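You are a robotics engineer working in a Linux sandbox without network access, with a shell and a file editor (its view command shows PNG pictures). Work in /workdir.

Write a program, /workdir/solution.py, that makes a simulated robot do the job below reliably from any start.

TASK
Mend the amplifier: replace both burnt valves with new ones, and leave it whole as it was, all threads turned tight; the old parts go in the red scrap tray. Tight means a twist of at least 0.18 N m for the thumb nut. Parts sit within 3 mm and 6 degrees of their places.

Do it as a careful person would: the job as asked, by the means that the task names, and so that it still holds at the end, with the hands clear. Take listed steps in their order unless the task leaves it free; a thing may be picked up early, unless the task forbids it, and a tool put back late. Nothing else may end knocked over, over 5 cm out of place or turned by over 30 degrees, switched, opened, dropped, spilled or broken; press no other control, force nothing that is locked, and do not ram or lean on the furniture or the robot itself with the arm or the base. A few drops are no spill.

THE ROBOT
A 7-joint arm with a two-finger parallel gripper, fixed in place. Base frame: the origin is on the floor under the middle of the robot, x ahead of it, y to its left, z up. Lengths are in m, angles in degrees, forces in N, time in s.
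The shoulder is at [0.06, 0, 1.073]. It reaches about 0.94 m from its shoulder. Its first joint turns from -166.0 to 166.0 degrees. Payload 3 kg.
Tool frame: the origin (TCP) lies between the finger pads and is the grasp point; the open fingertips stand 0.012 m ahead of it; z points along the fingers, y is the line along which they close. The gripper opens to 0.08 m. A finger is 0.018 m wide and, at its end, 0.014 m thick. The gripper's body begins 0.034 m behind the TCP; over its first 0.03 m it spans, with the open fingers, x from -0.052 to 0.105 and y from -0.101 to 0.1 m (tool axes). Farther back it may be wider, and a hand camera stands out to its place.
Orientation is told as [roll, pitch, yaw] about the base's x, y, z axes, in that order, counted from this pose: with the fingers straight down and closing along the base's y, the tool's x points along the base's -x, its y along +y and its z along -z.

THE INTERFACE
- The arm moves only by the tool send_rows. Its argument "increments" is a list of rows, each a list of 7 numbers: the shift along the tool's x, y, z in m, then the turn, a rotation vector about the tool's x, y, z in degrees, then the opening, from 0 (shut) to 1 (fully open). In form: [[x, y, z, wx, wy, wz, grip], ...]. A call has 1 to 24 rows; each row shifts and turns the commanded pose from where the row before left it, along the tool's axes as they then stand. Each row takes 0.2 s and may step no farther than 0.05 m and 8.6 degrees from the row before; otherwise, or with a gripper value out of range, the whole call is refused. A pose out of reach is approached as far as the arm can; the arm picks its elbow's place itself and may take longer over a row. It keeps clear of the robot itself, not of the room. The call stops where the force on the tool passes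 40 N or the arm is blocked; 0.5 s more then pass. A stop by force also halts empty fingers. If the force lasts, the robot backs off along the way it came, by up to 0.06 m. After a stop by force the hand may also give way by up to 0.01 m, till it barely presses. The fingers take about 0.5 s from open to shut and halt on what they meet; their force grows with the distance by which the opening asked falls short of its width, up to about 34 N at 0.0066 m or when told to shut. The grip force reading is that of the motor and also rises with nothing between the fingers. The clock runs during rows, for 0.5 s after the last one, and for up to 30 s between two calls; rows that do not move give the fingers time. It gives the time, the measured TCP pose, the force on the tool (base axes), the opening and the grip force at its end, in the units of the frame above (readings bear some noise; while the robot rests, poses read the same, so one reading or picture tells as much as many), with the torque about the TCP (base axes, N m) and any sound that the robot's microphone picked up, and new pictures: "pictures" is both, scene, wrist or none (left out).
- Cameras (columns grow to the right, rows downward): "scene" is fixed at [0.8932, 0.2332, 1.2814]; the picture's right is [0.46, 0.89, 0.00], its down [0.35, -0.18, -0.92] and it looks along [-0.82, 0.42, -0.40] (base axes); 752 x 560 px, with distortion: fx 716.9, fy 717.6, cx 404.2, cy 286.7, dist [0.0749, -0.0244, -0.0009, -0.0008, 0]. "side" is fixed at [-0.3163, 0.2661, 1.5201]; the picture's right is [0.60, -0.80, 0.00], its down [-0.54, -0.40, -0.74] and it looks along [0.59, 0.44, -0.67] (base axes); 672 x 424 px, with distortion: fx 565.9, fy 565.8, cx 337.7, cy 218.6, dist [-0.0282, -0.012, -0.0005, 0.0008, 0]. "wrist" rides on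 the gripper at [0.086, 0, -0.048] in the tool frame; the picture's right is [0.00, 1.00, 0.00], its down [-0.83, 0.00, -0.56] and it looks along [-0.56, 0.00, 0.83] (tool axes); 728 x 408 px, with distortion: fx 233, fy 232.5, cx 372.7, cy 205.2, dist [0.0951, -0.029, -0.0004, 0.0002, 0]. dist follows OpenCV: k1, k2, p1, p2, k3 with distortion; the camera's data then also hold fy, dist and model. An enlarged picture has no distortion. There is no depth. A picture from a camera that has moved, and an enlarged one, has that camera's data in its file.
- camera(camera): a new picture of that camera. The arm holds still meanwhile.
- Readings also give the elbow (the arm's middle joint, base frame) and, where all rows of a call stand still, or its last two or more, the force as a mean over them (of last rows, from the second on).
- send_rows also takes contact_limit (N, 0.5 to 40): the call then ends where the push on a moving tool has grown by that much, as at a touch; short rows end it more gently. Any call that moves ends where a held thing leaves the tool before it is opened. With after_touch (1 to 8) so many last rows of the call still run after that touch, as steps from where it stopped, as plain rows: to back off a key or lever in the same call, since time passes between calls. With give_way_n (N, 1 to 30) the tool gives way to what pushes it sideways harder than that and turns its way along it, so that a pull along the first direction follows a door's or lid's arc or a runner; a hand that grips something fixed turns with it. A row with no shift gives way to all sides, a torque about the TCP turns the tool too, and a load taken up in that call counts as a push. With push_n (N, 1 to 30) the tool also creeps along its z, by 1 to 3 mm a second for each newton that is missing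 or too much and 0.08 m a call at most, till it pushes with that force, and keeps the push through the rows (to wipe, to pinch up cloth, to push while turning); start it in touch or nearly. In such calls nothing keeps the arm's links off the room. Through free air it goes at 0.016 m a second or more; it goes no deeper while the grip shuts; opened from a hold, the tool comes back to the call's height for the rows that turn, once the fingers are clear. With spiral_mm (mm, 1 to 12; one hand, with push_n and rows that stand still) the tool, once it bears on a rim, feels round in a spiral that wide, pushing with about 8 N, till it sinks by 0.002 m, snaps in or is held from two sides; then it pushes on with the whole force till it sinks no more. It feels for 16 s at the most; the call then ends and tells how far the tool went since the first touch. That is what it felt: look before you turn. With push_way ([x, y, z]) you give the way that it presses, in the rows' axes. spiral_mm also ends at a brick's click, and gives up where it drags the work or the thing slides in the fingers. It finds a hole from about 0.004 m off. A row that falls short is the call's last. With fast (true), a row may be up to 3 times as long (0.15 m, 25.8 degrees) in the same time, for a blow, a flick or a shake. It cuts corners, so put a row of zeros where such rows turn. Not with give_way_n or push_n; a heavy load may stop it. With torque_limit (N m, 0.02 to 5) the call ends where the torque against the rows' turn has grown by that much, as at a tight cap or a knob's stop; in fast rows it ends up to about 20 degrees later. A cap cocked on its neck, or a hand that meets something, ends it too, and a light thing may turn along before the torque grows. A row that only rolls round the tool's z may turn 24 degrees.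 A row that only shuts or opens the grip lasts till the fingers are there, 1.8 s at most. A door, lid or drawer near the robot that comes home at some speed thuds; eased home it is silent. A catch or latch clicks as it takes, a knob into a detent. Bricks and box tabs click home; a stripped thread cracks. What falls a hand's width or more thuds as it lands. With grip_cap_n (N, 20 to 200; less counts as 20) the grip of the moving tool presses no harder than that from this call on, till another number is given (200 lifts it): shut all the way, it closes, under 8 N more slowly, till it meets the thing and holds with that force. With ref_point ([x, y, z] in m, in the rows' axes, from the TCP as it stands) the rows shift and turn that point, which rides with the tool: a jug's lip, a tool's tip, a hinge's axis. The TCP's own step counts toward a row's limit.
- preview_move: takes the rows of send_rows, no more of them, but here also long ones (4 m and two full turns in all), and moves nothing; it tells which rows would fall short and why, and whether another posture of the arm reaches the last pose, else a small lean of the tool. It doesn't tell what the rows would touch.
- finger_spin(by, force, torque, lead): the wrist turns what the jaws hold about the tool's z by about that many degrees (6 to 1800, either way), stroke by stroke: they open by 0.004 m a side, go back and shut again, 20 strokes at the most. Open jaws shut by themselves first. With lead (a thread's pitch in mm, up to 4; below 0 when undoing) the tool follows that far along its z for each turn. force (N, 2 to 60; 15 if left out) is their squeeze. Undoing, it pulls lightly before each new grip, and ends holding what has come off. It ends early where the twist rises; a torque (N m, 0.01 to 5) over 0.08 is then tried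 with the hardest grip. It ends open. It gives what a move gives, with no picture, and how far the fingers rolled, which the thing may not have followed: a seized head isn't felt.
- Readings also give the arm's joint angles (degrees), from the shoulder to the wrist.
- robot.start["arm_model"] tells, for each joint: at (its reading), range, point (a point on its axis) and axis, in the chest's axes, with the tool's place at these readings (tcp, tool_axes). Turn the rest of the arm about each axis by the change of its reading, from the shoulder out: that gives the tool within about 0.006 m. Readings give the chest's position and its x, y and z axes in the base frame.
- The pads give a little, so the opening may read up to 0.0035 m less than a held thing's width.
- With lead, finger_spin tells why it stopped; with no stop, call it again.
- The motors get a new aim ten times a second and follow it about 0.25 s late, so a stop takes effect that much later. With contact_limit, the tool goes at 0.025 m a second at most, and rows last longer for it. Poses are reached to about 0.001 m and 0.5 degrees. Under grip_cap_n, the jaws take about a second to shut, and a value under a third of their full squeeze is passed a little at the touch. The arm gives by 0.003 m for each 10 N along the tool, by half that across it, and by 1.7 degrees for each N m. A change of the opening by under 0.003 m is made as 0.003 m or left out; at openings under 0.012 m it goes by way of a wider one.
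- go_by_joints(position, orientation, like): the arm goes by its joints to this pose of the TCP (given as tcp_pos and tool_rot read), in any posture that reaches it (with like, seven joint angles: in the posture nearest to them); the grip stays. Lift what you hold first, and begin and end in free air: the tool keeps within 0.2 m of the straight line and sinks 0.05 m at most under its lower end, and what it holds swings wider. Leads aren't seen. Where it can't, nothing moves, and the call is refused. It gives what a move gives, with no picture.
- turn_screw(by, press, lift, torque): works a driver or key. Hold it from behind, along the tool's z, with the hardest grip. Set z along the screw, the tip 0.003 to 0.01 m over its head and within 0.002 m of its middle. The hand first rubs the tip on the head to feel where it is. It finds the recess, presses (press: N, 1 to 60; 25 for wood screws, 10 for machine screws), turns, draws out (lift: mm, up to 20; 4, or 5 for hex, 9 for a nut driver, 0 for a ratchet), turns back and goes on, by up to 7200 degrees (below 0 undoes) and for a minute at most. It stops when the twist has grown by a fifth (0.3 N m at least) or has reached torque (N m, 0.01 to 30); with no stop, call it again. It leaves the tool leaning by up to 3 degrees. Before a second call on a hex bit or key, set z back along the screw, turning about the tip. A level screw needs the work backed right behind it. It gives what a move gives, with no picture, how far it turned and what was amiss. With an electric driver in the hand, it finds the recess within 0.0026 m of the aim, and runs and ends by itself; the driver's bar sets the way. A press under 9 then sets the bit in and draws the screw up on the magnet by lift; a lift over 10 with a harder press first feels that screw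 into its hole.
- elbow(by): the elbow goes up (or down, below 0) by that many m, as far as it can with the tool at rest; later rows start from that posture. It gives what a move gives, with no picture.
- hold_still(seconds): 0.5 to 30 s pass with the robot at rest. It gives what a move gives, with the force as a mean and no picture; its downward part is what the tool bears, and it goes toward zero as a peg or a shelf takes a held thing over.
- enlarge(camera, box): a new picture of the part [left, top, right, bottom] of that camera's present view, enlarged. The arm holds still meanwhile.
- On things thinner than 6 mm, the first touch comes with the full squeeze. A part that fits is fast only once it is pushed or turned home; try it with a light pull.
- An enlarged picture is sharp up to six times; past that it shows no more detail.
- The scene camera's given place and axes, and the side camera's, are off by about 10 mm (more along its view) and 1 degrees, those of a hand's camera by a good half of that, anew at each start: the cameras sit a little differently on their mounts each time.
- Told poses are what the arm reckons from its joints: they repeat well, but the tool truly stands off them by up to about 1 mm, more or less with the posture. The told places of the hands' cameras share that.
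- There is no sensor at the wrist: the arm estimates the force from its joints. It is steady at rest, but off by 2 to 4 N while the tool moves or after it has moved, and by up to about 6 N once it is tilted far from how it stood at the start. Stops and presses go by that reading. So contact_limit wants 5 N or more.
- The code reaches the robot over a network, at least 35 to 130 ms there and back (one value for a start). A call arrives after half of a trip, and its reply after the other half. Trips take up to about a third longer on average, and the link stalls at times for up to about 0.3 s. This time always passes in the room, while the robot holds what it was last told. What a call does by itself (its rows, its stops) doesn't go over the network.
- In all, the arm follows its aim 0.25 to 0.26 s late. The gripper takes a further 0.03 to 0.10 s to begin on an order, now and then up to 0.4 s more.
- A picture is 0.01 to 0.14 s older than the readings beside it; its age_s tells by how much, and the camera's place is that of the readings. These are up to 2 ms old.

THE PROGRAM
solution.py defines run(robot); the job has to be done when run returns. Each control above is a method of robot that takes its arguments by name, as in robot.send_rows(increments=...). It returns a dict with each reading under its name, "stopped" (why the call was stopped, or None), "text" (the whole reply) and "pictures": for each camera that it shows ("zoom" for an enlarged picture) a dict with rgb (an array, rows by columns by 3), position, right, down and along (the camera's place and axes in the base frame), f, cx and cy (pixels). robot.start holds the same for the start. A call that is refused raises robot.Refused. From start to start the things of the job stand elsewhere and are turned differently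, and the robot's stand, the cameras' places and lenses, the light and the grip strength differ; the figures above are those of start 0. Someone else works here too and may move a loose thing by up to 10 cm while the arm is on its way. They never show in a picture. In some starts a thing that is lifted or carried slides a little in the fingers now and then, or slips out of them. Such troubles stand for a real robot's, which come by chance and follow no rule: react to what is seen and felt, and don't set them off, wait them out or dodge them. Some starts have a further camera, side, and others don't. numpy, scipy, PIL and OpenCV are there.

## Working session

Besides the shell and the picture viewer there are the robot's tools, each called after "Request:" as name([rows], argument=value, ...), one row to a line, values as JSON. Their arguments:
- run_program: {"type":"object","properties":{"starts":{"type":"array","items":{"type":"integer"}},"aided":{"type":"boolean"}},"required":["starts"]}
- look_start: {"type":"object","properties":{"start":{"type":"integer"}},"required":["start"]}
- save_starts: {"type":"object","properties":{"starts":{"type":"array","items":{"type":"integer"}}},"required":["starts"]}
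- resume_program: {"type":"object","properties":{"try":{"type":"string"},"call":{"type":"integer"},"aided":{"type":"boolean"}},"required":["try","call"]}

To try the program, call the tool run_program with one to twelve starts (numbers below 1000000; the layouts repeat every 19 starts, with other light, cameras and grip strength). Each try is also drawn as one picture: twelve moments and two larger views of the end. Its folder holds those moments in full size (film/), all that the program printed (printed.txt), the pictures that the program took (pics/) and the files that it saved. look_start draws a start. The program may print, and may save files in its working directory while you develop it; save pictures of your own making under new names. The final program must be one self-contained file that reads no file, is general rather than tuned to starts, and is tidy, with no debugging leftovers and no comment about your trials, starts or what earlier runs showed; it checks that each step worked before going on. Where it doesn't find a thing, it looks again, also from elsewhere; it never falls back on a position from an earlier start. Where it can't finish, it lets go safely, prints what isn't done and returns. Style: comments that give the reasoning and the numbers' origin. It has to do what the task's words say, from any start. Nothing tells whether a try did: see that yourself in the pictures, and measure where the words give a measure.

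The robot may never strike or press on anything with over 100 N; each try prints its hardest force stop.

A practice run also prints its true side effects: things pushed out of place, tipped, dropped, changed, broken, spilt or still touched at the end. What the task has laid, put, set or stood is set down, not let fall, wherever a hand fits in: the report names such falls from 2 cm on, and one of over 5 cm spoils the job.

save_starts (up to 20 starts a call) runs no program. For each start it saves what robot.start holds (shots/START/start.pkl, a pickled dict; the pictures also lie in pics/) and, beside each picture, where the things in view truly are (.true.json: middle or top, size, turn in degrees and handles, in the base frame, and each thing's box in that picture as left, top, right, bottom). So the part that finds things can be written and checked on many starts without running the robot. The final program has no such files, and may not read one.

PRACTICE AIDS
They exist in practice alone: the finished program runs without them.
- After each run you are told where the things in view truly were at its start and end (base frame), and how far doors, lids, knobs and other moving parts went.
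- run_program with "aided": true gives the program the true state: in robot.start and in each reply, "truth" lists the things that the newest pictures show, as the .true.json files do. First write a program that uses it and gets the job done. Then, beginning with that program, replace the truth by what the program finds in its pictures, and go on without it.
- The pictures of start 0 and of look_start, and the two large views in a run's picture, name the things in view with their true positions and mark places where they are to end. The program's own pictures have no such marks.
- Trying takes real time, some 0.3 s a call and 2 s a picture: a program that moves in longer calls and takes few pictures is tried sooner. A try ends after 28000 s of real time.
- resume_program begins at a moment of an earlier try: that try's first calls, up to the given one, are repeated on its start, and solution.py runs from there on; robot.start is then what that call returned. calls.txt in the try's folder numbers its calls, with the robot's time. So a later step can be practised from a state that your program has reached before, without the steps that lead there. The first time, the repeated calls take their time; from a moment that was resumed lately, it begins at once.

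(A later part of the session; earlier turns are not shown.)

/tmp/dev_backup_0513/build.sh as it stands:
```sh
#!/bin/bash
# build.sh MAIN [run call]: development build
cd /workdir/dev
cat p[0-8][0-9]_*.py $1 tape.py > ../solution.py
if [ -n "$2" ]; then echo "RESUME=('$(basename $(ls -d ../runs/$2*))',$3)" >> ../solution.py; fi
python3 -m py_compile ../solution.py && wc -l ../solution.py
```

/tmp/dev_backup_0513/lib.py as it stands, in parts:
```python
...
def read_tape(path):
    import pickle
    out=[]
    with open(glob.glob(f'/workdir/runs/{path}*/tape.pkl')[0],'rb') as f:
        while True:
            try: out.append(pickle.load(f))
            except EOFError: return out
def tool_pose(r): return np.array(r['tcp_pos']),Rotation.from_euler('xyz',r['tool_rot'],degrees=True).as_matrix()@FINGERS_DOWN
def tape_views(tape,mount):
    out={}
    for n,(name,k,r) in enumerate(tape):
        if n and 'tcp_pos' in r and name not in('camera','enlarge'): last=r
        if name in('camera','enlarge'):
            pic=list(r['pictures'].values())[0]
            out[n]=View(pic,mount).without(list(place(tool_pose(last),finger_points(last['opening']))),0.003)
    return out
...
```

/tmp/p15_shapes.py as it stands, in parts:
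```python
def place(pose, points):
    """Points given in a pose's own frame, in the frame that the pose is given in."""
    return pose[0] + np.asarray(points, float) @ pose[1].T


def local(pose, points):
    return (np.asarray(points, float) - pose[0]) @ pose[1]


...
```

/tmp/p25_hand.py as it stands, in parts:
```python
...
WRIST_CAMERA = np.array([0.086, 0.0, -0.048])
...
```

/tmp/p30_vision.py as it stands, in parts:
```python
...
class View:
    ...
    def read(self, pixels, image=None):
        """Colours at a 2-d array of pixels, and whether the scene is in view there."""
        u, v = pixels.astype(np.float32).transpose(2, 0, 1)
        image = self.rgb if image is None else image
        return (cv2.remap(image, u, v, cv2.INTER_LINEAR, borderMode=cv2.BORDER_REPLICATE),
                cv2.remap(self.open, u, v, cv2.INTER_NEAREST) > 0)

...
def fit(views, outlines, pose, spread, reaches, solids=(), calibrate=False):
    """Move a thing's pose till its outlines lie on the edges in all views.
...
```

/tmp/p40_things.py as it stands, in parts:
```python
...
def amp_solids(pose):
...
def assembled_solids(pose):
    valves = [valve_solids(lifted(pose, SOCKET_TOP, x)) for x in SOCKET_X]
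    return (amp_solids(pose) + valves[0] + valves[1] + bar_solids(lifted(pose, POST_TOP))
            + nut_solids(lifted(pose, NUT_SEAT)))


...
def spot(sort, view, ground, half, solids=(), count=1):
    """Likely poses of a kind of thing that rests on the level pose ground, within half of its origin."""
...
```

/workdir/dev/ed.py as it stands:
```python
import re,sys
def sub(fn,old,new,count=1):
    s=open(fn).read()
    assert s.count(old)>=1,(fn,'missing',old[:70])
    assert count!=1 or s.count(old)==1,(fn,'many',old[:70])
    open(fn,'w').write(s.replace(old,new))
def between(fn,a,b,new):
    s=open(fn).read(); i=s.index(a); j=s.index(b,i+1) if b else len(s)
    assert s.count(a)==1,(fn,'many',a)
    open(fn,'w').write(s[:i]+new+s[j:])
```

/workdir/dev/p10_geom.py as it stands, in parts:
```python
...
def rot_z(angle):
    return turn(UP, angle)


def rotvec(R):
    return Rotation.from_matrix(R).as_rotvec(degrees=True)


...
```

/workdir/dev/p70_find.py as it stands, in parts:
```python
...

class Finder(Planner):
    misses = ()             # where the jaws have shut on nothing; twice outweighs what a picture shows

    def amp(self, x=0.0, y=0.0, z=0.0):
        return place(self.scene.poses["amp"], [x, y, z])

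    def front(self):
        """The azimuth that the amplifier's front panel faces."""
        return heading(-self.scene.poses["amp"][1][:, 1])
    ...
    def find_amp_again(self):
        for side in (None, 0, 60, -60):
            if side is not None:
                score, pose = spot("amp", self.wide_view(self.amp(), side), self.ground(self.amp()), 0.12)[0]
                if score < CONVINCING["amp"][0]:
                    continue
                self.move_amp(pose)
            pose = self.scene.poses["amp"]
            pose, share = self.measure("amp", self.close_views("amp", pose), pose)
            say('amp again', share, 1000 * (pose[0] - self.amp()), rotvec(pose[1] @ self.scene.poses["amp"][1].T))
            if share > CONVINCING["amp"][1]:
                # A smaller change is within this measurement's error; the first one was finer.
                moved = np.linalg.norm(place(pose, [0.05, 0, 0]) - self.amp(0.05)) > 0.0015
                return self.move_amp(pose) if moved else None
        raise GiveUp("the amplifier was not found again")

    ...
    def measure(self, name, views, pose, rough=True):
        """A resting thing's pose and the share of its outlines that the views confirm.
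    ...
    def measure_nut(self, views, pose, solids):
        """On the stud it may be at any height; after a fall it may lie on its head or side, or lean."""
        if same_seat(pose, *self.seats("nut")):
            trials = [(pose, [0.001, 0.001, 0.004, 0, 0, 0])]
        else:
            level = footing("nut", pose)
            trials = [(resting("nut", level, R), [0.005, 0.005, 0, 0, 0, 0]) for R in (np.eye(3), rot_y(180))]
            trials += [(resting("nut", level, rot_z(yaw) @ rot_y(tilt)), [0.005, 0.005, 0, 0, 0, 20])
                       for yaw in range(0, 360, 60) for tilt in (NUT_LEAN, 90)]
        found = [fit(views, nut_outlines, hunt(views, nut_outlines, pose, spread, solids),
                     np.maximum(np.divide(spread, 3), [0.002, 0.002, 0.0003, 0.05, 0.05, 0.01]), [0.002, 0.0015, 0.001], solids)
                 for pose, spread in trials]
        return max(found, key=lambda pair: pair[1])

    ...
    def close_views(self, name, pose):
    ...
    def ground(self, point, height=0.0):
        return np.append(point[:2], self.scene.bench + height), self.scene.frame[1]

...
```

```bash
cd /workdir/dev; ALL=1 W=150 ./lg 035_start201 239 252; cat pv; cat lib.py | head -60; cat offline.py
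```

```text
#239 enlarge wrist [97,15,640,320]
@239 confirm amp 0.5369 [-0.132,-0.5752,-0.0019] 0.1013
#240 send_r 22r contact=6.0 t689 [0.0326,0.725,0.9023] [0,0,135] F [1,0,0] Tz -0.02 o 0.0309 39 q [88,42,6,82,-4,57,-41] stopped in row 13: TOUCH
@240 lower [0.1158,-0.0254,18.5094]
#241 send_r 1r t689 [0.0326,0.7252,0.9083] [0,0,135] F [1,0,0] Tz -0.09 o 0.0309 39 q [88,42,6,82,-4,57,-41] 
#242 send_r 15r contact=6.0 t693 [0.033,0.7249,0.8833] [0,0,135] F [2,0,2] Tz 0.08 o 0.0309 39 q [88,44,6,82,-4,54,-40] stopped in row 15: TOUCH
@242 lower [0.5158,-0.1254,-0.4906]
#243 send_r 1r t694 [0.033,0.7248,0.8832] [0,0,135] F [2,1,1] Tz 0.06 o 0.0479 0 q [88,44,6,82,-4,54,-40] 
#244 send_r 4r t695 [0.0324,0.725,0.9283] [0,0,135] F [1,1,-2] Tz 0.01 o 0.0479 0 q [87,40,7,81,-4,59,-40] 
#245 send_r 11r t698 [0.0008,0.7246,0.9722] [0,0,60] F [1,-1,-1] Tz 0.05 o 0.0479 0 q [99,38,-6,78,4,64,33] 
#246 enlarge wrist [122,40,564,287]
#247 send_r 4r t700 [0.0935,0.6433,0.9501] [0,0,45] F [1,1,0] Tz -0.1 o 0.0479 0 q [96,24,-10,105,5,51,38] 
#248 enlarge wrist [236,38,717,307]
@248 amp again 0.735 [-9.3709,-9.7808,0.1576] [0.0008,0.0008,0.1447]
#249 send_r 4r t702 [0.026,0.7541,1.0089] [0,0,45] F [2,-1,-1] Tz 0.0 o 0.0479 0 q [97,43,-7,64,5,74,46] 
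#250 enlarge wrist [176,46,497,226]
#251 send_r 5r t704 [0.0446,0.6888,0.9851] [0,0,75] F [0,1,0] Tz -0.08 o 0.0479 0 q [95,29,-4,90,2,60,15] 
#252 enlarge wrist [252,122,553,291]
@252 examine bar 0.9533 [-0.3574,0.4251,137.5434] -0.4226
@252 PLAN bar 3.9031 [0.0,0.0,13.8] [0.0,0.0,-1.0] 32.0 goal [-104.7974,-175.677,8.0]
#!/usr/bin/env python3
import sys,os; sys.path.insert(0,'/workdir/dev')
from lib import *
pics(sys.argv[1],[int(a) for a in sys.argv[2:]],int(os.environ.get('W',480)),int(os.environ.get('C',3)))
import glob
exec(''.join(open(f).read() for f in sorted(glob.glob('/workdir/dev/p[0-8][0-9]_*.py'))))
import util, pickle, time, sys
def read_tape(path):
    import pickle
    out=[]
    with open(glob.glob(f'/workdir/runs/{path}*/tape.pkl')[0],'rb') as f:
        while True:
            try: out.append(pickle.load(f))
            except EOFError: return out
def tool_pose(r): return np.array(r['tcp_pos']),Rotation.from_euler('xyz',r['tool_rot'],degrees=True).as_matrix()@FINGERS_DOWN
def tape_views(tape,mount):
    out={}
    for n,(name,k,r) in enumerate(tape):
        if n and 'tcp_pos' in r and name not in('camera','enlarge'): last=r
        if name in('camera','enlarge'):
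            pic=list(r['pictures'].values())[0]
            out[n]=View(pic,mount).without(list(place(tool_pose(last),finger_points(last['opening']))),0.003)
    return out
def tape_truth(tape):
    out={}
    for name,k,r in tape:
        for t in r.get('truth') or []:
            out.setdefault(t['name'],[])
            if not any(u.get('centre')==t.get('centre') for u in out[t['name']]): out[t['name']].append({k:v for k,v in t.items() if k!='box'})
    return out
def overlay(view,pose,outlines,solids=(),reach=None,scale=1,im=None):
    if im is None:
        im=view.picture['rgb'].copy(); im[view.open==0]=im[view.open==0]//2+[0,0,60]
        im=cv2.resize(im,None,fx=scale,fy=scale,interpolation=cv2.INTER_CUBIC)
    for loop,*_ in outlines(local(pose,view.pose()[0])):
        pts=place(pose,subdivide(loop,0.002)); pts=pts[view.sees(pts,solids)]
        for u,v in (view.project(pts)+0.5)*scale-0.5:
            if 0<=u<im.shape[1]-1 and 0<=v<im.shape[0]-1: im[int(round(v)),int(round(u))]=(0,255,255)
    if reach:
        p,n,e,w=find_edges(view,pose,outlines,reach,solids,0.0)
        for (u,v),ww in zip((e+0.5)*scale-0.5,w):
            if ww>0.2 and 0<=u<im.shape[1]-1 and 0<=v<im.shape[0]-1: im[int(round(v)),int(round(u))]=(0,255,0)
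    return im
import os
def calibrated(run):
    tape=read_tape(run); mount=np.zeros(6); V=list(tape_views(tape,mount).values()); T=tape_truth(tape)
    b=T['retainer bar'][0]; true=(np.array(b['centre'])-0.134*UP,rot_z(b['yaw']))
    fn=f'/tmp/cal_{run}.pkl'
    if os.path.exists(fn): amp,m=pickle.load(open(fn,'rb')); mount+=m
    else:
        amp,share=fit(V[1:7],whole_amp_outlines,true,[0.02,0.02,0.02,0.03,0.03,5],[0.014,0.01,0.006,0.003,0.002,0.0015,0.001],assembled_solids(true),True)
        pickle.dump((amp,mount),open(fn,'wb'))
    return tape,V,T,amp
RUNS=['012_start%d'%i for i in (20,21,22,23,24,26,31,33,37)]+['011_start32']
def crop_overlay(view,pose,outlines,solids=(),half=0.06,W=360,centre=None,reach=None):
    c=place(pose,[0,0,0.029]) if centre is None else centre
    s=W/2/(half*view.scale(c)); im=overlay(view,pose,outlines,solids,reach,scale=s)
    u,v=((view.project(c)+0.5)*s).astype(int); u=int(np.clip(u,0,im.shape[1]));v=int(np.clip(v,0,im.shape[0]))
    return np.pad(im,((W//2,W//2),(W//2,W//2),(0,0)))[v:v+W,u:u+W]
def layout(i,clutter=True):
    P=pickle.load(open('/workdir/dev/layouts.pkl','rb'))[i]
    class R: start=pickle.load(open(f'/workdir/shots/{i}/start.pkl','rb'))
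    m=Handler(R); m.scene.poses=P; amp=P['amp']
    if clutter:
from lib import *
import sys
VERBOSE=True
exec(open(sys.argv[1]).read()); _pk=pickle
import os; os.chdir('/tmp')
run(replay(sys.argv[2]))
```

```bash
cd /workdir/dev; sed -n 60,120p lib.py; ./pv 035_start201 246 248 239
```

```text
    if clutter:
        m.scene.clutter=[box(amp,[0.425,-0.2,0],[1.0,0.14,0.04]),box(amp,[-1,-0.22,0],[-0.19,0.4,0.04])]; m.scene.edge=-0.22
    return m
def draw_scene(m,extra=(),xr=(-0.2,0.5),yr=(-0.25,0.22),cell=0.001,z=0.016,text=''):
    amp=m.scene.poses['amp']; pts=plane(amp,xr,yr,z,cell); im=np.full(pts.shape[:2]+(3,),235,np.uint8)
    for s in m.scene.clutter: im[s(pts)<0]=(170,170,200)
    col=dict(amp=(120,120,120),tray=(220,40,40),holder=(200,150,80),card=(200,200,150),new=(30,30,120),old=(100,60,0),bar=(120,60,40),nut=(220,200,0))
    for n,p in m.scene.poses.items():
        im[nearest(SOLIDS[kind(n)](p),pts)<0]=col[kind(n)]
        if kind(n) in('new','old'): im[nearest(SOLIDS[kind(n)](p),pts+0.05*UP)<0]=(0,160,255)
    r=np.linalg.norm((pts-m.kin.shoulder)[...,:2],axis=-1); im[np.abs(r-0.80)<cell/2]=(0,180,0)
    for points,c in extra:
        for x,y,_ in local(amp,points): cv2.circle(im,(int((x-xr[0])/cell),int((y-yr[0])/cell)),1,c,-1)
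    im=im[::-1].copy(); cv2.putText(im,text,(4,18),0,0.6,(0,0,0),2); return im
_H={'np':np}; exec(open('/workdir/dev/tape.py').read().split('RESUME=None')[0],_H)
def say(*a,**k):
    print(*[np.round(x,4).tolist() if isinstance(x,(np.ndarray,np.floating,float)) else x for x in a])
VERBOSE=False
_H['_LOGFILE']='/tmp/replay_log.txt'
def replay(run,upto=10**6):
    return _H['Tape'](None,read_tape(run),upto,None)
def pics(run,ns,W=520,cols=3,fn='/workdir/pics/a.png'):
    tape=read_tape(run); ims=[]
    for n in ns:
        rgb=list(tape[n][2]['pictures'].values())[0]['rgb']; im=cv2.resize(rgb,(W,int(W*rgb.shape[0]/rgb.shape[1])),interpolation=cv2.INTER_AREA)
        cv2.putText(im,str(n),(4,18),0,0.6,(0,255,255),2); ims.append(im)
    util.save(fn,util.tile(ims,cols))
```

View /workdir/pics/a.png

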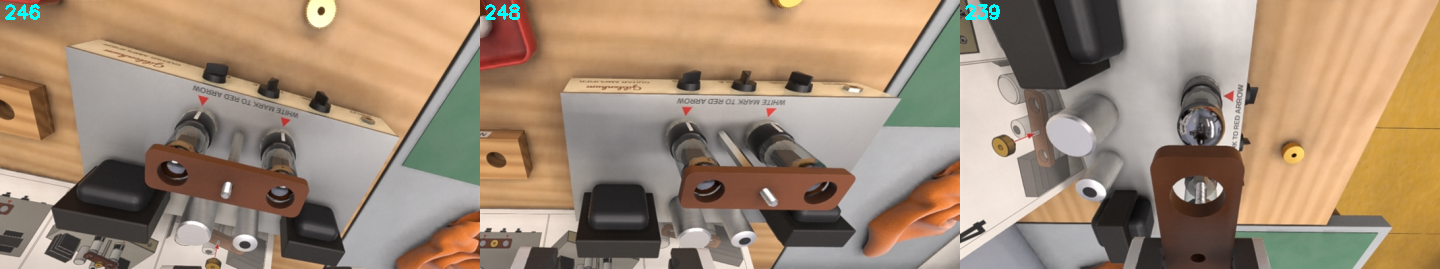

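```bash
cd /workdir/dev; cat > t70.py <<'E'
from lib import *
import re,ast
for run in sys.argv[1:]:
    tape=read_tape(run); log=open(glob.glob(f'/workdir/runs/{run}*/log.txt')[0]).read().split('\n')
    cal=[l for l in log if l.startswith('calibrate')][-1]; a=re.findall(r'\[.*?\]|[-\d.]+',cal[10:])
    amp=np.array(ast.literal_eval(a[0])),rot_z(float(a[1])); mount=np.array(ast.literal_eval(a[3]))
    V=tape_views(tape,mount); n=0; cnt=0
    for l in log:
        if l.startswith('#'): n=int(l.split()[0][1:])
        if l.startswith('amp again') and cnt<2:
            cnt+=1
            ks=[k for k in V if k<=n][-2:]; views=[V[k] for k in ks]
            last=None
            for k in ks:
                r=[t[2] for t in tape[:k] if 'tcp_pos' in t[2] and t[0] not in('camera','enlarge')][-1]
                V[k].told=place(tool_pose(r),WRIST_CAMERA),V[k].told[1]
            solids=assembled_solids(amp)[len(amp_solids(amp)):-2]
            out=[]
            for off in ([0,0,0],[0.008,-0.009,0]):
                start=place(amp,off),amp[1]@rot_z(3*any(off))
                res=[]
                for v in views:
                    sc,p=spot('amp',v,(start[0],amp[1]),0.03)[0]
                    f,sh=fit(views,deck_outlines,p,[0.01,0.01,0.0004,0.05,0.05,5],[0.003,0.0015,0.001],solids)
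                    res.append(f"{sc:.2f} {np.round(1000*local(amp,p[0])[:2],1)} {rotvec(p[1]@amp[1].T)[2]:.0f} -> {sh:.2f} {np.round(1000*local(amp,f[0])[:2],1)}")
                print(run,n,'|'.join(res))
E
python3 t70.py 034_start96 035_start200 035_start201 035_start202 035_start203 035_start205 035_start208 035_start209; echo; W=200 ./lg 035_start208 | grep -B3 -A6 MISHAP | cut -c1-170;  echo; W=200 ./lg 035_start205 | grep -B6 -A8 MISHAP | cut -c1-170
```

```text
034_start96 260 0.85 [-2.  0.] 0 -> 0.92 [-0.7  0. ]|1.00 [0. 0.] 0 -> 0.92 [-0.7  0. ]
034_start96 260 0.69 [-2. -1.] 0 -> 0.91 [-0.7  0. ]|1.00 [ 0. -1.] 0 -> 0.92 [-0.7  0. ]
035_start200 242 0.98 [0. 0.] 0 -> 0.95 [ 0.2 -0.3]|0.88 [0. 0.] 0 -> 0.95 [ 0.2 -0.3]
035_start200 242 0.89 [ 0. -1.] 0 -> 0.95 [ 0.2 -0.3]|0.99 [ 0. -1.] 0 -> 0.95 [ 0.2 -0.3]
035_start201 248 1.00 [0. 0.] 0 -> 0.96 [ 0.2 -0.7]|1.00 [0. 0.] 0 -> 0.96 [ 0.2 -0.7]
035_start201 248 1.00 [ 0. -1.] 0 -> 0.96 [ 0.2 -0.7]|1.00 [ 0. -1.] 0 -> 0.96 [ 0.2 -0.7]
035_start201 278 0.98 [0. 0.] 0 -> 0.95 [ 0.1 -0.2]|1.00 [0. 0.] 0 -> 0.95 [ 0.1 -0.2]
035_start201 278 1.00 [ 0. -1.] 0 -> 0.95 [ 0.1 -0.2]|1.00 [ 0. -1.] 0 -> 0.95 [ 0.1 -0.2]
035_start202 288 1.00 [0. 0.] 0 -> 0.99 [-0.1 -0.2]|1.00 [0. 0.] 0 -> 0.99 [-0.1 -0.2]
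035_start202 288 1.00 [ 0. -1.] 0 -> 0.99 [-0.1 -0.2]|1.00 [ 0. -1.] 0 -> 0.99 [-0.1 -0.2]
035_start203 238 0.94 [0. 0.] 0 -> 0.92 [0.2 0.2]|1.00 [0. 0.] 0 -> 0.92 [0.2 0.2]
035_start203 238 0.80 [0. 1.] 0 -> 0.92 [0.2 0.2]|0.92 [0. 1.] 0 -> 0.92 [0.2 0.2]
035_start205 277 1.00 [0. 0.] 0 -> 0.91 [ 0.2 -0.3]|1.00 [0. 0.] 0 -> 0.91 [ 0.2 -0.3]
035_start205 277 1.00 [ 0. -1.] 0 -> 0.91 [ 0.2 -0.3]|1.00 [ 0. -1.] 0 -> 0.91 [ 0.2 -0.3]
035_start208 145 0.85 [ 0. -2.] 0 -> 0.96 [ 0.5 -0.8]|0.81 [0. 0.] 0 -> 0.96 [ 0.5 -0.8]
035_start208 145 0.95 [ 0. -1.] 0 -> 0.96 [ 0.5 -0.8]|0.89 [ 0. -1.] 0 -> 0.96 [ 0.5 -0.8]
035_start208 284 1.00 [0. 0.] 0 -> 0.97 [0.3 0.1]|1.00 [0. 0.] 0 -> 0.97 [0.3 0.1]
035_start208 284 1.00 [ 0. -1.] 0 -> 0.97 [0.3 0.1]|0.96 [0. 1.] 0 -> 0.97 [0.3 0.1]
035_start209 316 1.00 [0. 0.] 0 -> 0.99 [-0.6  0.3]|0.90 [0. 0.] 0 -> 0.99 [-0.6  0.3]
035_start209 316 1.00 [0. 1.] 0 -> 0.99 [-0.6  0.3]|0.94 [ 0. -1.] 0 -> 0.99 [-0.6  0.3]
035_start209 342 1.00 [0. 0.] 0 -> 0.93 [0.3 0.3]|1.00 [0. 0.] 0 -> 0.93 [0.3 0.3]
035_start209 342 0.97 [0. 1.] 0 -> 0.93 [0.3 0.3]|1.00 [0. 1.] 0 -> 0.93 [0.3 0.3]

@134 confirm new 1 0.7439 [0.5259,0.9888,-0.0277] -0.0
@135 lower [0.3388,-0.6278,-1.0005]
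@140 confirm amp 0.9149 [2.0209,-1.8362,-0.0594] -0.1233
@140 MISHAP amp: it does not seem to be where it was
@145 amp again 0.9639 [-0.1956,-0.9065,-0.1412] [-0.0017,-0.0008,-0.0326]
#148 send_r 23r contact=6.0 t479 [0.7913,0.3508,0.8092] [0,-10,64] F [-1,0,2] Tz 0.09 o 0.0274 42 q [18,67,13,54,-7,52,-39] stopped in row 21: TOUCH
@148 lower [1.3636,0.1741,-0.6189]
@154 examine holder 0.9607 [335.7751,25.5297,7.9163] 4.7319
@158 examine new 1 0.6342 [301.9614,23.4,53.0152] -115.3527
@160 mark 0.8131 1.12 0 120 [302.6819,23.1579,24.0025]

@271 spiral [0.1592,-1.8538,-1.0805]
@277 amp again 0.9093 [-0.1062,-0.3494,-0.0537] [-0.0047,-0.0012,0.0743]
@281 examine bar 0.9761 [0.3858,-0.7515,137.4826] -0.1899
@281 PLAN nut 0.333 [0.0,0.0,14.8] [0.0,0.0,-1.0] 26.0 goal [0.0,0.0,146.0]
@283 confirm nut 1.0 [1.1024,0.6396,-0.1238] 0.0
@284 lower [-0.2798,-0.5378,-0.2334]
@285 MISHAP nut: the jaws did not shut to its width
@291 examine nut 0.1423 [-67.9272,-92.0411,10.788] 172.2623
@293 spot nut 1.0 [-105.3302,-139.4146,8.0]
@297 examine nut 0.9847 [-105.9455,-136.4755,7.8666] 45.0137
@297 PLAN nut 1.9277 [0.0,0.0,14.8] [0.0,0.0,-1.0] 26.0 goal [0.0,0.0,146.0]
@299 confirm nut 1.0 [-0.844,-0.1311,0.031] 0.0
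@300 lower [0.4259,-0.3756,-0.5781]
@305 confirm bar 0.9715 [-0.6572,-0.0513,-0.3075] -0.0183
#306 send_r 20r contact=6.0 t797 [0.1723,0.7249,0.898] [0,0,135] F [1,0,-1] Tz 0.03 o 0.0249 43 q [78,44,4,79,-4,57,-52] stopped in row 19: TOUCH
```

```bash
cd /workdir/dev; W=200 ./lg 035_start209 | grep -B7 -A9 MISHAP | grep -v ' lower '| cut -c1-170
```

```text
#69 send_r 24r contact=6.0 t326 [0.0161,0.5691,0.7533] [0,0,90] F [-1,-1,1] Tz -0.08 o 0.0248 43 q [93,36,2,120,-2,24,7] stopped in row 21: TOUCH
@75 examine nut 0.949 [-44.6747,-116.9665,8.0225] -0.0981
@75 PLAN bar 2.732 [0.0,0.0,13.8] [0.0,0.0,-1.0] 32.0 goal [44.8445,-144.2274,8.0]
@77 confirm bar 0.9878 [-0.5224,0.452,-0.4172] -0.0961
#81 send_r 5r t350 [0.0615,0.6057,0.9086] [0,0,180] F [0,0,1] Tz 0.08 o 0.0 33 q [72,22,18,115,-10,43,-83] stopped in row 5: the held thing left the tool heard: thud
@81 MISHAP bar: it slipped out of the fingers
@84 spot bar 0.9992 [-1.6362,-82.7214,8.0]
@88 examine bar 0.9757 [-2.3741,-82.6614,8.1068] 174.112
@88 PLAN old 0 3.8853 [0.0,0.0,44.0] [0.5,0.0,-0.866] 28.6 goal [306.7767,-121.5944,32.2952]
@90 confirm old 0 0.525 [0.2277,0.094,0.0008] -0.0
#93 send_r 4r t373 [0.0237,0.6849,0.886] [0,-30,45] F [-1,1,1] Tz 0.14 o 0.0274 42 q [110,33,-17,108,-36,26,83]  heard: pop
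@97 confirm tray 1.0 [-0.5009,0.6071,-0.1088] -0.0258
#98 send_r 24r contact=6.0 t384 [0.3698,0.5758,0.7773] [0,30,82] F [-1,0,1] Tz -0.2 o 0.0274 43 q [68,61,-5,65,-5,83,-17] stopped in row 22: TOUCH
--
#191 send_r 24r contact=6.0 t606 [-0.0538,0.528,0.7585] [0,0,165] F [-1,1,1] Tz -0.1 o 0.0557 43 q [85,34,15,126,-22,22,-47] stopped in row 22: TOUCH
@197 examine holder 0.9551 [-104.4861,-159.0965,8.2943] 165.0786
@197 PLAN new 1 17.2756 [-6.0,8.9066,36.6625] [1.0,-0.0,0.0] 74.1202 goal [120.0325,-160.0175,15.6762]
@199 confirm new 1 0.7812 [0.0684,0.5631,-0.0448] 0.4229
#202 send_r 4r t630 [0.3783,0.8052,0.8072] [13,-30,70] F [-1,0,1] Tz 0.0 o 0.0 34 q [60,73,14,52,8,29,-19] stopped in row 4: the held thing left the tool
@202 MISHAP new 1: it slipped out of the fingers
@205 spot new 1 0.7505 [304.3953,85.5377,16.0]
@211 examine new 1 0.8184 [307.1718,83.1341,15.316] 0.4062
@211 PLAN new 1 9.4227 [-8.0,0.0,32.0] [1.0,0.0,-0.0] 28.6 goal [120.0325,-160.0175,15.6762]
@213 confirm new 1 0.696 [0.2128,0.2789,-0.0509] 0.0132
#219 send_r 24r contact=6.0 t667 [0.1816,0.5211,0.7619] [0,-2,90] F [-2,0,1] Tz 0.04 o 0.0269 43 q [74,31,3,130,-4,17,-10] stopped in row 22: TOUCH
@227 examine new 1 0.6953 [120.4992,-159.3996,15.5804] -89.9801
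@227 PLAN new 1 4.9701 [-1.9696,0.0,49.3473] [0.9848,0.0,-0.1736] 28.6 goal [-71.6361,-167.8689,53.2935]
--
@302 confirm bar 0.9764 [0.053,0.2181,0.2898] 0.128
@308 confirm amp 0.5105 [-0.1029,-0.6414,-0.0056] 0.116
#309 send_r 23r contact=6.0 t832 [0.0602,0.6844,0.8874] [0,0,-180] F [-1,1,1] Tz 0.02 o 0.0306 43 q [73,38,20,94,-15,51,-82] stopped in row 21: TOUCH
#311 send_r 9r contact=6.0 t834 [0.0605,0.6848,0.8874] [0,0,-180] F [-1,0,1] Tz -0.03 o 0.0306 43 q [73,38,20,95,-15,50,-81] stopped in row 6: TOUCH
@311 MISHAP amp: the bar does not go down onto its post
@316 amp again 0.9913 [-0.6585,0.29,0.0273] [0.0006,0.001,0.0848]
#319 send_r 24r contact=6.0 t850 [0.1053,0.5403,0.7574] [0,0,60] F [0,0,1] Tz 0.0 o 0.0306 43 q [80,33,4,126,-6,21,30] stopped in row 20: TOUCH
#321 send_r 12r contact=6.0 t852 [0.1061,0.5412,0.7574] [0,0,60] F [-1,0,0] Tz -0.03 o 0.0306 43 q [80,33,4,126,-6,21,30] stopped in row 6: TOUCH
@327 examine bar 0.9891 [45.1055,-143.5753,8.0524] -119.9456
@327 PLAN bar 6.8847 [0.0,0.0,13.8] [0.0,0.0,-1.0] 32.0 goal [0.0,0.0,138.0]
@329 confirm bar 0.9691 [0.2644,0.5395,0.2112] 0.1169
```

```bash
cd /workdir/dev; python3 - <<'E'
from ed import sub
sub('p70_find.py','''            pose = self.scene.poses["amp"]
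            pose, share = self.measure("amp", self.close_views("amp", pose), pose)
''','''            last = self.scene.poses["amp"]
            views = self.close_views("amp", last)
            # The red arrows give the rough place; the deck's edge alone is easily taken for the panel's lower one.
            starts = [last] + [spot("amp", view, self.ground(last[0]), 0.03)[0][1] for view in views]
            pose, share = most_convincing(self.measure("amp", views, start, rough=False) for start in starts)
''')
s=open('p70_find.py').read()
s=s.replace("return max(found, key=lambda pair: pair[1])","return most_convincing(found)")
s=s.replace('''class Finder(Planner):''','''def most_convincing(fits):
    return max(fits, key=lambda pose_and_share: pose_and_share[1])


class Finder(Planner):''')
open('p70_find.py','w').write(s)
E
grep -n "most_convincing" p70_find.py; ./build.sh main.py; grep -n "def " mock.py | head -40
```

```text
37:def most_convincing(fits):
154:            pose, share = most_convincing(self.measure("amp", views, start, rough=False) for start in starts)
192:        return most_convincing(found)
209:        return most_convincing(found)
2556 ../solution.py
4:def say(*a):
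9:    def __init__(self,i):
11:    def reply(self,p,R,opening,stopped=None,torque=0):
14:    def send_rows(self,increments,**k):
33:    def hold_still(self,seconds): j=self.job; return self.reply(j.p,j.R,j.opening)
34:    def elbow(self,by):
41:    def finger_spin(self,by,force,torque,lead):
43:    def go_by_joints(self,position,orientation,like):
48:    def picture(self,*a): return None
49:    def confirm(self,name): return True
50:    def sunk(self,*a): return False
51:    def lower(self,p,R,beyond=0):
53:    def feel_top(self,*a):
55:    def measure(self,name,views,pose,rough=True):
60:    def check_tray(self,names):
63:    def locate_mark(self,name):
65:    def survey(self):
69:    def route(self,goal,worst=8.0):
75:    def grip(self,plan):
81:def mock(i,change=None):
```

Request:
run_program(starts=[210,211,212,213,214,215,216,217,218,220])

```text
start 210: the program ran to its end; ended at 1678 s after 394 calls; force stops 1, the hardest at 40 N; side effects: none; picture: runs/036_start210/film.png
truly, at the start (base frame, m): retainer bar middle [0.562, 0.477, 0.874], turned -45.0 degrees; power valve middle [0.88, 0.284, 0.755], turned 129.0 degrees; power valve middle [0.796, 0.255, 0.755], turned 36.0 degrees; thumb nut middle [0.562, 0.477, 0.885], turned -45.0 degrees; burnt valve middle [0.535, 0.504, 0.829], turned -45.0 degrees; burnt valve middle [0.589, 0.45, 0.829], turned -45.0 degrees; red scrap tray top [0.693, 0.179, 0.744], turned 140.0 degrees
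truly, at the end (base frame, m): retainer bar middle [0.562, 0.476, 0.874], turned -44.0 degrees; power valve middle [0.535, 0.503, 0.829], turned -45.0 degrees; power valve middle [0.588, 0.45, 0.829], turned -43.0 degrees; thumb nut middle [0.562, 0.477, 0.885], turned -149.0 degrees; burnt valve middle [0.72, 0.149, 0.76], turned -42.0 degrees; burnt valve middle [0.664, 0.206, 0.76], turned -38.0 degrees; red scrap tray top [0.693, 0.179, 0.744], turned 140.0 degrees; scrap tray middle [0.693, 0.179, 0.756], turned -40.0 degrees; switch washer middle [0.771, 0.058, 0.756], turned -45.0 degrees; small pickup ring middle [0.839, 0.062, 0.757], turned 45.0 degrees; large pickup ring middle [0.887, 0.11, 0.757], turned 45.0 degrees; switch nut middle [0.808, 0.021, 0.758], turned -45.0 degrees; valve holder middle [0.79, 0.346, 0.752], turned -59.0 degrees; parts board middle [0.896, 0.118, 0.749], turned -45.0 degrees; bridge pickup middle [0.937, 0.159, 0.761], turned 45.0 degrees; switch tip middle [0.839, -0.01, 0.756], turned -45.0 degrees
nut: it has not come down tight on the bar
nut: it has not come down tight on the bar
The amplifier is mended.

start 211: the program ran to its end; ended at 923 s after 310 calls; force stops 0; side effects: none; picture: runs/036_start211/film.png
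truly, at the start (base frame, m): retainer bar middle [0.785, 0.09, 0.874], turned -90.0 degrees; power valve middle [0.881, -0.281, 0.755], turned 75.0 degrees; power valve middle [0.786, -0.24, 0.755], turned -9.0 degrees; thumb nut middle [0.785, 0.09, 0.885], turned -90.0 degrees; burnt valve middle [0.785, 0.128, 0.829], turned -90.0 degrees; burnt valve middle [0.785, 0.052, 0.829], turned -90.0 degrees; red scrap tray top [0.683, -0.224, 0.744], turned 94.0 degrees
truly, at the end (base frame, m): retainer bar middle [0.786, 0.09, 0.874], turned -90.0 degrees; power valve middle [0.785, 0.128, 0.829], turned -90.0 degrees; power valve middle [0.785, 0.052, 0.829], turned -89.0 degrees; thumb nut middle [0.785, 0.09, 0.885], turned -133.0 degrees; burnt valve middle [0.684, -0.184, 0.76], turned -88.0 degrees; burnt valve middle [0.685, -0.263, 0.76], turned -83.0 degrees; red scrap tray top [0.683, -0.224, 0.744], turned 94.0 degrees; scrap tray middle [0.683, -0.224, 0.756], turned -86.0 degrees; switch washer middle [0.636, -0.354, 0.756], turned -90.0 degrees; valve holder middle [0.84, -0.197, 0.752], turned -89.0 degrees; small pickup ring middle [0.687, -0.4, 0.757], turned 0.0 degrees; switch nut middle [0.636, -0.406, 0.758], turned -90.0 degrees; large pickup ring middle [0.755, -0.4, 0.757], turned 0.0 degrees; parts board middle [0.767, -0.4, 0.749], turned -90.0 degrees; switch tip middle [0.636, -0.45, 0.756], turned -90.0 degrees; bridge pickup middle [0.825, -0.4, 0.761], turned 0.0 degrees
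bar: it slipped out of the fingers
bar: it slipped out of the fingers
The amplifier is mended.

start 212: the program ran to its end; ended at 902 s after 289 calls; force stops 0; side effects: none; picture: runs/036_start212/film.png
truly, at the start (base frame, m): retainer bar middle [0.456, 0.442, 0.874], turned -45.0 degrees; power valve middle [0.66, 0.26, 0.756], turned 34.0 degrees; power valve middle [0.758, 0.252, 0.755], turned 114.0 degrees; thumb nut middle [0.456, 0.442, 0.885], turned -45.0 degrees; burnt valve middle [0.429, 0.469, 0.829], turned -45.0 degrees; burnt valve middle [0.483, 0.415, 0.829], turned -45.0 degrees; red scrap tray top [0.571, 0.171, 0.744], turned 119.0 degrees; amplifier chassis middle [0.481, 0.467, 0.815], turned -45.0 degrees; scrap tray middle [0.571, 0.171, 0.756], turned -61.0 degrees; valve holder middle [0.682, 0.302, 0.752], turned -41.0 degrees
truly, at the end (base frame, m): retainer bar middle [0.456, 0.443, 0.874], turned -45.0 degrees; power valve middle [0.483, 0.415, 0.829], turned -45.0 degrees; power valve middle [0.429, 0.469, 0.829], turned -44.0 degrees; thumb nut middle [0.456, 0.442, 0.885], turned -102.0 degrees; burnt valve middle [0.598, 0.137, 0.76], turned 122.0 degrees; burnt valve middle [0.543, 0.186, 0.76], turned 134.0 degrees; red scrap tray top [0.571, 0.171, 0.744], turned 119.0 degrees; scrap tray middle [0.571, 0.171, 0.756], turned -61.0 degrees; valve holder middle [0.67, 0.289, 0.752], turned -41.0 degrees; switch washer middle [0.665, 0.023, 0.756], turned -45.0 degrees; small pickup ring middle [0.733, 0.026, 0.757], turned 45.0 degrees; switch nut middle [0.701, -0.014, 0.758], turned -45.0 degrees; large pickup ring middle [0.781, 0.074, 0.757], turned 45.0 degrees; parts board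 middle [0.79, 0.083, 0.749], turned -45.0 degrees; bridge pickup middle [0.831, 0.124, 0.761], turned 45.0 degrees; switch tip middle [0.733, -0.045, 0.756], turned -45.0 degrees
The amplifier is mended.

start 213: the program ran to its end; ended at 864 s after 290 calls; force stops 0; side effects: none; picture: runs/036_start213/film.png
truly, at the start (base frame, m): retainer bar middle [0.527, 0.513, 0.874], turned -45.0 degrees; power valve middle [0.433, 0.475, 0.755], turned 170.0 degrees; power valve middle [0.83, 0.349, 0.755], turned -147.0 degrees; thumb nut middle [0.527, 0.513, 0.885], turned -45.0 degrees; burnt valve middle [0.5, 0.54, 0.829], turned -45.0 degrees; burnt valve middle [0.554, 0.486, 0.829], turned -45.0 degrees; red scrap tray top [0.628, 0.25, 0.744], turned 141.0 degrees
truly, at the end (base frame, m): retainer bar middle [0.527, 0.512, 0.874], turned -45.0 degrees; power valve middle [0.5, 0.539, 0.829], turned -44.0 degrees; power valve middle [0.554, 0.486, 0.829], turned -45.0 degrees; thumb nut middle [0.527, 0.512, 0.885], turned -113.0 degrees; burnt valve middle [0.66, 0.225, 0.76], turned -39.0 degrees; burnt valve middle [0.59, 0.27, 0.76], turned -36.0 degrees; red scrap tray top [0.628, 0.25, 0.744], turned 141.0 degrees; scrap tray middle [0.628, 0.25, 0.756], turned -39.0 degrees; valve holder middle [0.758, 0.354, 0.752], turned -45.0 degrees; switch washer middle [0.735, 0.093, 0.756], turned -45.0 degrees; small pickup ring middle [0.804, 0.097, 0.757], turned 45.0 degrees; large pickup ring middle [0.852, 0.145, 0.757], turned 45.0 degrees; switch nut middle [0.772, 0.057, 0.758], turned -45.0 degrees; parts board middle [0.861, 0.153, 0.749], turned -45.0 degrees; bridge pickup middle [0.902, 0.194, 0.761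], turned 45.0 degrees; switch tip middle [0.803, 0.025, 0.756], turned -45.0 degrees
The amplifier is mended.

start 214: the program ran to its end; ended at 856 s after 277 calls; force stops 0; side effects: none; picture: runs/036_start214/film.png
truly, at the start (base frame, m): retainer bar middle [0.103, 0.654, 0.874], turned -45.0 degrees; power valve middle [0.431, 0.473, 0.755], turned -153.0 degrees; power valve middle [0.38, 0.535, 0.755], turned -4.0 degrees; thumb nut middle [0.103, 0.654, 0.885], turned -45.0 degrees; burnt valve middle [0.076, 0.681, 0.829], turned -45.0 degrees; burnt valve middle [0.129, 0.627, 0.829], turned -45.0 degrees; red scrap tray top [0.217, 0.366, 0.744], turned 140.0 degrees; large pickup ring middle [0.428, 0.286, 0.757], turned 45.0 degrees; small pickup ring middle [0.38, 0.238, 0.757], turned 45.0 degrees; bridge pickup middle [0.477, 0.336, 0.761], turned 45.0 degrees; parts board middle [0.436, 0.295, 0.749], turned -45.0 degrees; switch nut middle [0.348, 0.198, 0.758], turned -45.0 degrees; switch washer middle [0.311, 0.235, 0.756], turned -45.0 degrees; switch tip middle [0.379, 0.167, 0.756], turned -45.0 degrees; neck pickup middle [0.523, 0.381, 0.761], turned 45.0 degrees; scrap tray middle [0.217, 0.366, 0.756], turned -40.0 degrees
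truly, at the end (base frame, m): retainer bar middle [0.103, 0.654, 0.874], turned -45.0 degrees; power valve middle [0.076, 0.681, 0.829], turned -45.0 degrees; power valve middle [0.129, 0.627, 0.829], turned -45.0 degrees; thumb nut middle [0.102, 0.654, 0.885], turned -92.0 degrees; burnt valve middle [0.18, 0.392, 0.76], turned -56.0 degrees; burnt valve middle [0.249, 0.34, 0.76], turned 128.0 degrees; red scrap tray top [0.217, 0.366, 0.744], turned 140.0 degrees; scrap tray middle [0.217, 0.366, 0.756], turned -40.0 degrees; switch washer middle [0.311, 0.235, 0.756], turned -45.0 degrees; valve holder middle [0.327, 0.498, 0.752], turned -45.0 degrees; small pickup ring middle [0.38, 0.238, 0.757], turned 45.0 degrees; switch nut middle [0.348, 0.198, 0.758], turned -45.0 degrees; large pickup ring middle [0.428, 0.286, 0.757], turned 45.0 degrees; parts board middle [0.436, 0.295, 0.749], turned -45.0 degrees; switch tip middle [0.379, 0.167, 0.756], turned -45.0 degrees; bridge pickup middle [0.477, 0.336, 0.761], turned 45.0 degrees
The amplifier is mended.

start 215: the program ran to its end; ended at 826 s after 277 calls; force stops 0; side effects: none; picture: runs/036_start215/film.png
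truly, at the start (base frame, m): retainer bar middle [0.244, 0.583, 0.874], turned -45.0 degrees; power valve middle [0.444, 0.376, 0.755], turned -141.0 degrees; power valve middle [0.6, 0.408, 0.755], turned 115.0 degrees; thumb nut middle [0.244, 0.583, 0.885], turned -45.0 degrees; burnt valve middle [0.217, 0.61, 0.829], turned -45.0 degrees; burnt valve middle [0.271, 0.556, 0.829], turned -45.0 degrees; red scrap tray top [0.372, 0.292, 0.744], turned 137.0 degrees; amplifier chassis middle [0.269, 0.608, 0.815], turned -45.0 degrees
truly, at the end (base frame, m): retainer bar middle [0.244, 0.583, 0.874], turned -46.0 degrees; power valve middle [0.271, 0.556, 0.829], turned -45.0 degrees; power valve middle [0.217, 0.61, 0.829], turned -45.0 degrees; thumb nut middle [0.244, 0.583, 0.885], turned -99.0 degrees; burnt valve middle [0.335, 0.295, 0.76], turned -141.0 degrees; burnt valve middle [0.401, 0.293, 0.76], turned -150.0 degrees; red scrap tray top [0.372, 0.292, 0.744], turned 137.0 degrees; scrap tray middle [0.372, 0.292, 0.756], turned -43.0 degrees; switch washer middle [0.453, 0.164, 0.756], turned -45.0 degrees; small pickup ring middle [0.521, 0.168, 0.757], turned 45.0 degrees; valve holder middle [0.475, 0.426, 0.752], turned -45.0 degrees; switch nut middle [0.489, 0.127, 0.758], turned -45.0 degrees; large pickup ring middle [0.569, 0.216, 0.757], turned 45.0 degrees; parts board middle [0.578, 0.224, 0.749], turned -45.0 degrees; switch tip middle [0.52, 0.096, 0.756], turned -45.0 degrees; bridge pickup middle [0.619, 0.265, 0.761], turned 45.0 degrees
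The amplifier is mended.

start 216: the program ran to its end; ended at 1110 s after 282 calls; force stops 0; side effects: none; picture: runs/036_start216/film.png
truly, at the start (base frame, m): retainer bar middle [0.315, 0.513, 0.874], turned -45.0 degrees; power valve middle [0.588, 0.299, 0.755], turned -63.0 degrees; power valve middle [0.555, 0.354, 0.793], turned -71.0 degrees; thumb nut middle [0.315, 0.513, 0.885], turned -45.0 degrees; burnt valve middle [0.288, 0.54, 0.829], turned -45.0 degrees; burnt valve middle [0.342, 0.486, 0.829], turned -45.0 degrees; red scrap tray top [0.44, 0.238, 0.744], turned 141.0 degrees; scrap tray middle [0.44, 0.238, 0.756], turned -39.0 degrees; switch washer middle [0.523, 0.093, 0.756], turned -45.0 degrees; switch nut middle [0.56, 0.057, 0.758], turned -45.0 degrees; small pickup ring middle [0.592, 0.097, 0.757], turned 45.0 degrees
truly, at the end (base frame, m): retainer bar middle [0.315, 0.512, 0.874], turned -45.0 degrees; power valve middle [0.341, 0.486, 0.829], turned -45.0 degrees; power valve middle [0.288, 0.539, 0.829], turned -45.0 degrees; thumb nut middle [0.315, 0.512, 0.885], turned -120.0 degrees; burnt valve middle [0.407, 0.238, 0.76], turned -131.0 degrees; burnt valve middle [0.475, 0.214, 0.76], turned 16.0 degrees; red scrap tray top [0.44, 0.238, 0.744], turned 141.0 degrees; scrap tray middle [0.44, 0.238, 0.756], turned -39.0 degrees; switch washer middle [0.523, 0.093, 0.756], turned -45.0 degrees; valve holder middle [0.544, 0.386, 0.752], turned -71.0 degrees; small pickup ring middle [0.592, 0.097, 0.757], turned 45.0 degrees; switch nut middle [0.56, 0.057, 0.758], turned -45.0 degrees; large pickup ring middle [0.64, 0.145, 0.757], turned 45.0 degrees; parts board middle [0.648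, 0.153, 0.749], turned -45.0 degrees; bridge pickup middle [0.689, 0.194, 0.761], turned 45.0 degrees; switch tip middle [0.591, 0.025, 0.756], turned -45.0 degrees
amp: it does not seem to be where it was
nut: it has not come down tight on the bar
The amplifier is mended.

start 217: the program ran to its end; ended at 869 s after 280 calls; force stops 0; side effects: none; picture: runs/036_start217/film.png
truly, at the start (base frame, m): retainer bar middle [0.492, 0.548, 0.874], turned -45.0 degrees; power valve middle [0.735, 0.332, 0.755], turned 45.0 degrees; power valve middle [0.807, 0.353, 0.755], turned -171.0 degrees; thumb nut middle [0.491, 0.548, 0.885], turned -45.0 degrees; burnt valve middle [0.465, 0.575, 0.829], turned -45.0 degrees; burnt valve middle [0.518, 0.521, 0.829], turned -45.0 degrees; red scrap tray top [0.614, 0.275, 0.744], turned 129.0 degrees
truly, at the end (base frame, m): retainer bar middle [0.491, 0.548, 0.874], turned -45.0 degrees; power valve middle [0.464, 0.575, 0.829], turned -45.0 degrees; power valve middle [0.518, 0.521, 0.829], turned -45.0 degrees; thumb nut middle [0.491, 0.548, 0.885], turned 86.0 degrees; burnt valve middle [0.633, 0.239, 0.76], turned -53.0 degrees; burnt valve middle [0.59, 0.311, 0.76], turned -4.0 degrees; red scrap tray top [0.614, 0.275, 0.744], turned 129.0 degrees; scrap tray middle [0.614, 0.275, 0.756], turned -51.0 degrees; switch washer middle [0.689, 0.154, 0.756], turned -47.0 degrees; small pickup ring middle [0.758, 0.156, 0.757], turned 43.0 degrees; switch nut middle [0.725, 0.117, 0.758], turned -47.0 degrees; valve holder middle [0.718, 0.415, 0.752], turned -46.0 degrees; large pickup ring middle [0.807, 0.203, 0.757], turned 43.0 degrees; parts board middle [0.816, 0.211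, 0.749], turned -47.0 degrees; switch tip middle [0.755, 0.085, 0.756], turned -47.0 degrees; bridge pickup middle [0.858, 0.251, 0.761], turned 43.0 degrees
The amplifier is mended.

start 218: the program ran to its end; ended at 925 s after 340 calls; force stops 0; side effects: none; picture: runs/036_start218/film.png
truly, at the start (base frame, m): retainer bar middle [0.103, 0.654, 0.874], turned -45.0 degrees; power valve middle [0.427, 0.496, 0.755], turned -153.0 degrees; power valve middle [0.321, 0.445, 0.755], turned -118.0 degrees; thumb nut middle [0.103, 0.654, 0.885], turned -45.0 degrees; burnt valve middle [0.076, 0.681, 0.829], turned -45.0 degrees; burnt valve middle [0.129, 0.627, 0.829], turned -45.0 degrees; red scrap tray top [0.227, 0.369, 0.744], turned 140.0 degrees; amplifier chassis middle [0.127, 0.679, 0.815], turned -45.0 degrees; leaflet middle [0.309, 0.76, 0.882], turned -46.0 degrees
truly, at the end (base frame, m): retainer bar middle [0.103, 0.654, 0.874], turned -45.0 degrees; power valve middle [0.129, 0.627, 0.829], turned -46.0 degrees; power valve middle [0.076, 0.681, 0.829], turned -45.0 degrees; thumb nut middle [0.103, 0.654, 0.885], turned -77.0 degrees; burnt valve middle [0.199, 0.398, 0.76], turned -42.0 degrees; burnt valve middle [0.257, 0.341, 0.76], turned 123.0 degrees; red scrap tray top [0.227, 0.369, 0.744], turned 140.0 degrees; scrap tray middle [0.227, 0.369, 0.756], turned -40.0 degrees; switch washer middle [0.311, 0.235, 0.756], turned -45.0 degrees; valve holder middle [0.356, 0.503, 0.752], turned -46.0 degrees; small pickup ring middle [0.38, 0.238, 0.757], turned 45.0 degrees; switch nut middle [0.348, 0.198, 0.758], turned -45.0 degrees; large pickup ring middle [0.428, 0.286, 0.757], turned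 45.0 degrees; parts board middle [0.436, 0.295, 0.749], turned -45.0 degrees; bridge pickup middle [0.477, 0.336, 0.761], turned 45.0 degrees; neck pickup middle [0.523, 0.381, 0.761], turned 45.0 degrees
The amplifier is mended.

start 220: the program ran to its end; ended at 1345 s after 373 calls; force stops 0; side effects: none; picture: runs/036_start220/film.png
truly, at the start (base frame, m): retainer bar middle [0.032, 0.725, 0.874], turned -45.0 degrees; power valve middle [0.376, 0.544, 0.755], turned -70.0 degrees; power valve middle [0.327, 0.47, 0.756], turned 14.0 degrees; thumb nut middle [0.032, 0.725, 0.885], turned -45.0 degrees; burnt valve middle [0.005, 0.752, 0.829], turned -45.0 degrees; burnt valve middle [0.059, 0.698, 0.829], turned -45.0 degrees; red scrap tray top [0.147, 0.46, 0.744], turned 145.0 degrees
truly, at the end (base frame, m): retainer bar middle [0.031, 0.724, 0.874], turned -48.0 degrees; power valve middle [0.057, 0.696, 0.83], turned -45.0 degrees; power valve middle [0.005, 0.751, 0.829], turned -44.0 degrees; thumb nut middle [0.032, 0.724, 0.885], turned -57.0 degrees; burnt valve middle [0.119, 0.489, 0.76], turned -37.0 degrees; burnt valve middle [0.186, 0.438, 0.76], turned -16.0 degrees; red scrap tray top [0.147, 0.46, 0.744], turned 145.0 degrees; scrap tray middle [0.147, 0.46, 0.756], turned -35.0 degrees; valve holder middle [0.263, 0.567, 0.752], turned -45.0 degrees; switch washer middle [0.24, 0.305, 0.756], turned -45.0 degrees; small pickup ring middle [0.309, 0.309, 0.757], turned 45.0 degrees; switch nut middle [0.277, 0.269, 0.758], turned -45.0 degrees; large pickup ring middle [0.357, 0.357, 0.757], turned 45.0 degrees; parts board middle [0.366, 0.366, 0.749], turned -45.0 degrees; bridge pickup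 middle [0.407, 0.407, 0.761], turned 45.0 degrees; switch tip middle [0.308, 0.238, 0.756], turned -45.0 degrees
nut: it has not come down tight on the bar
The amplifier is mended.
```

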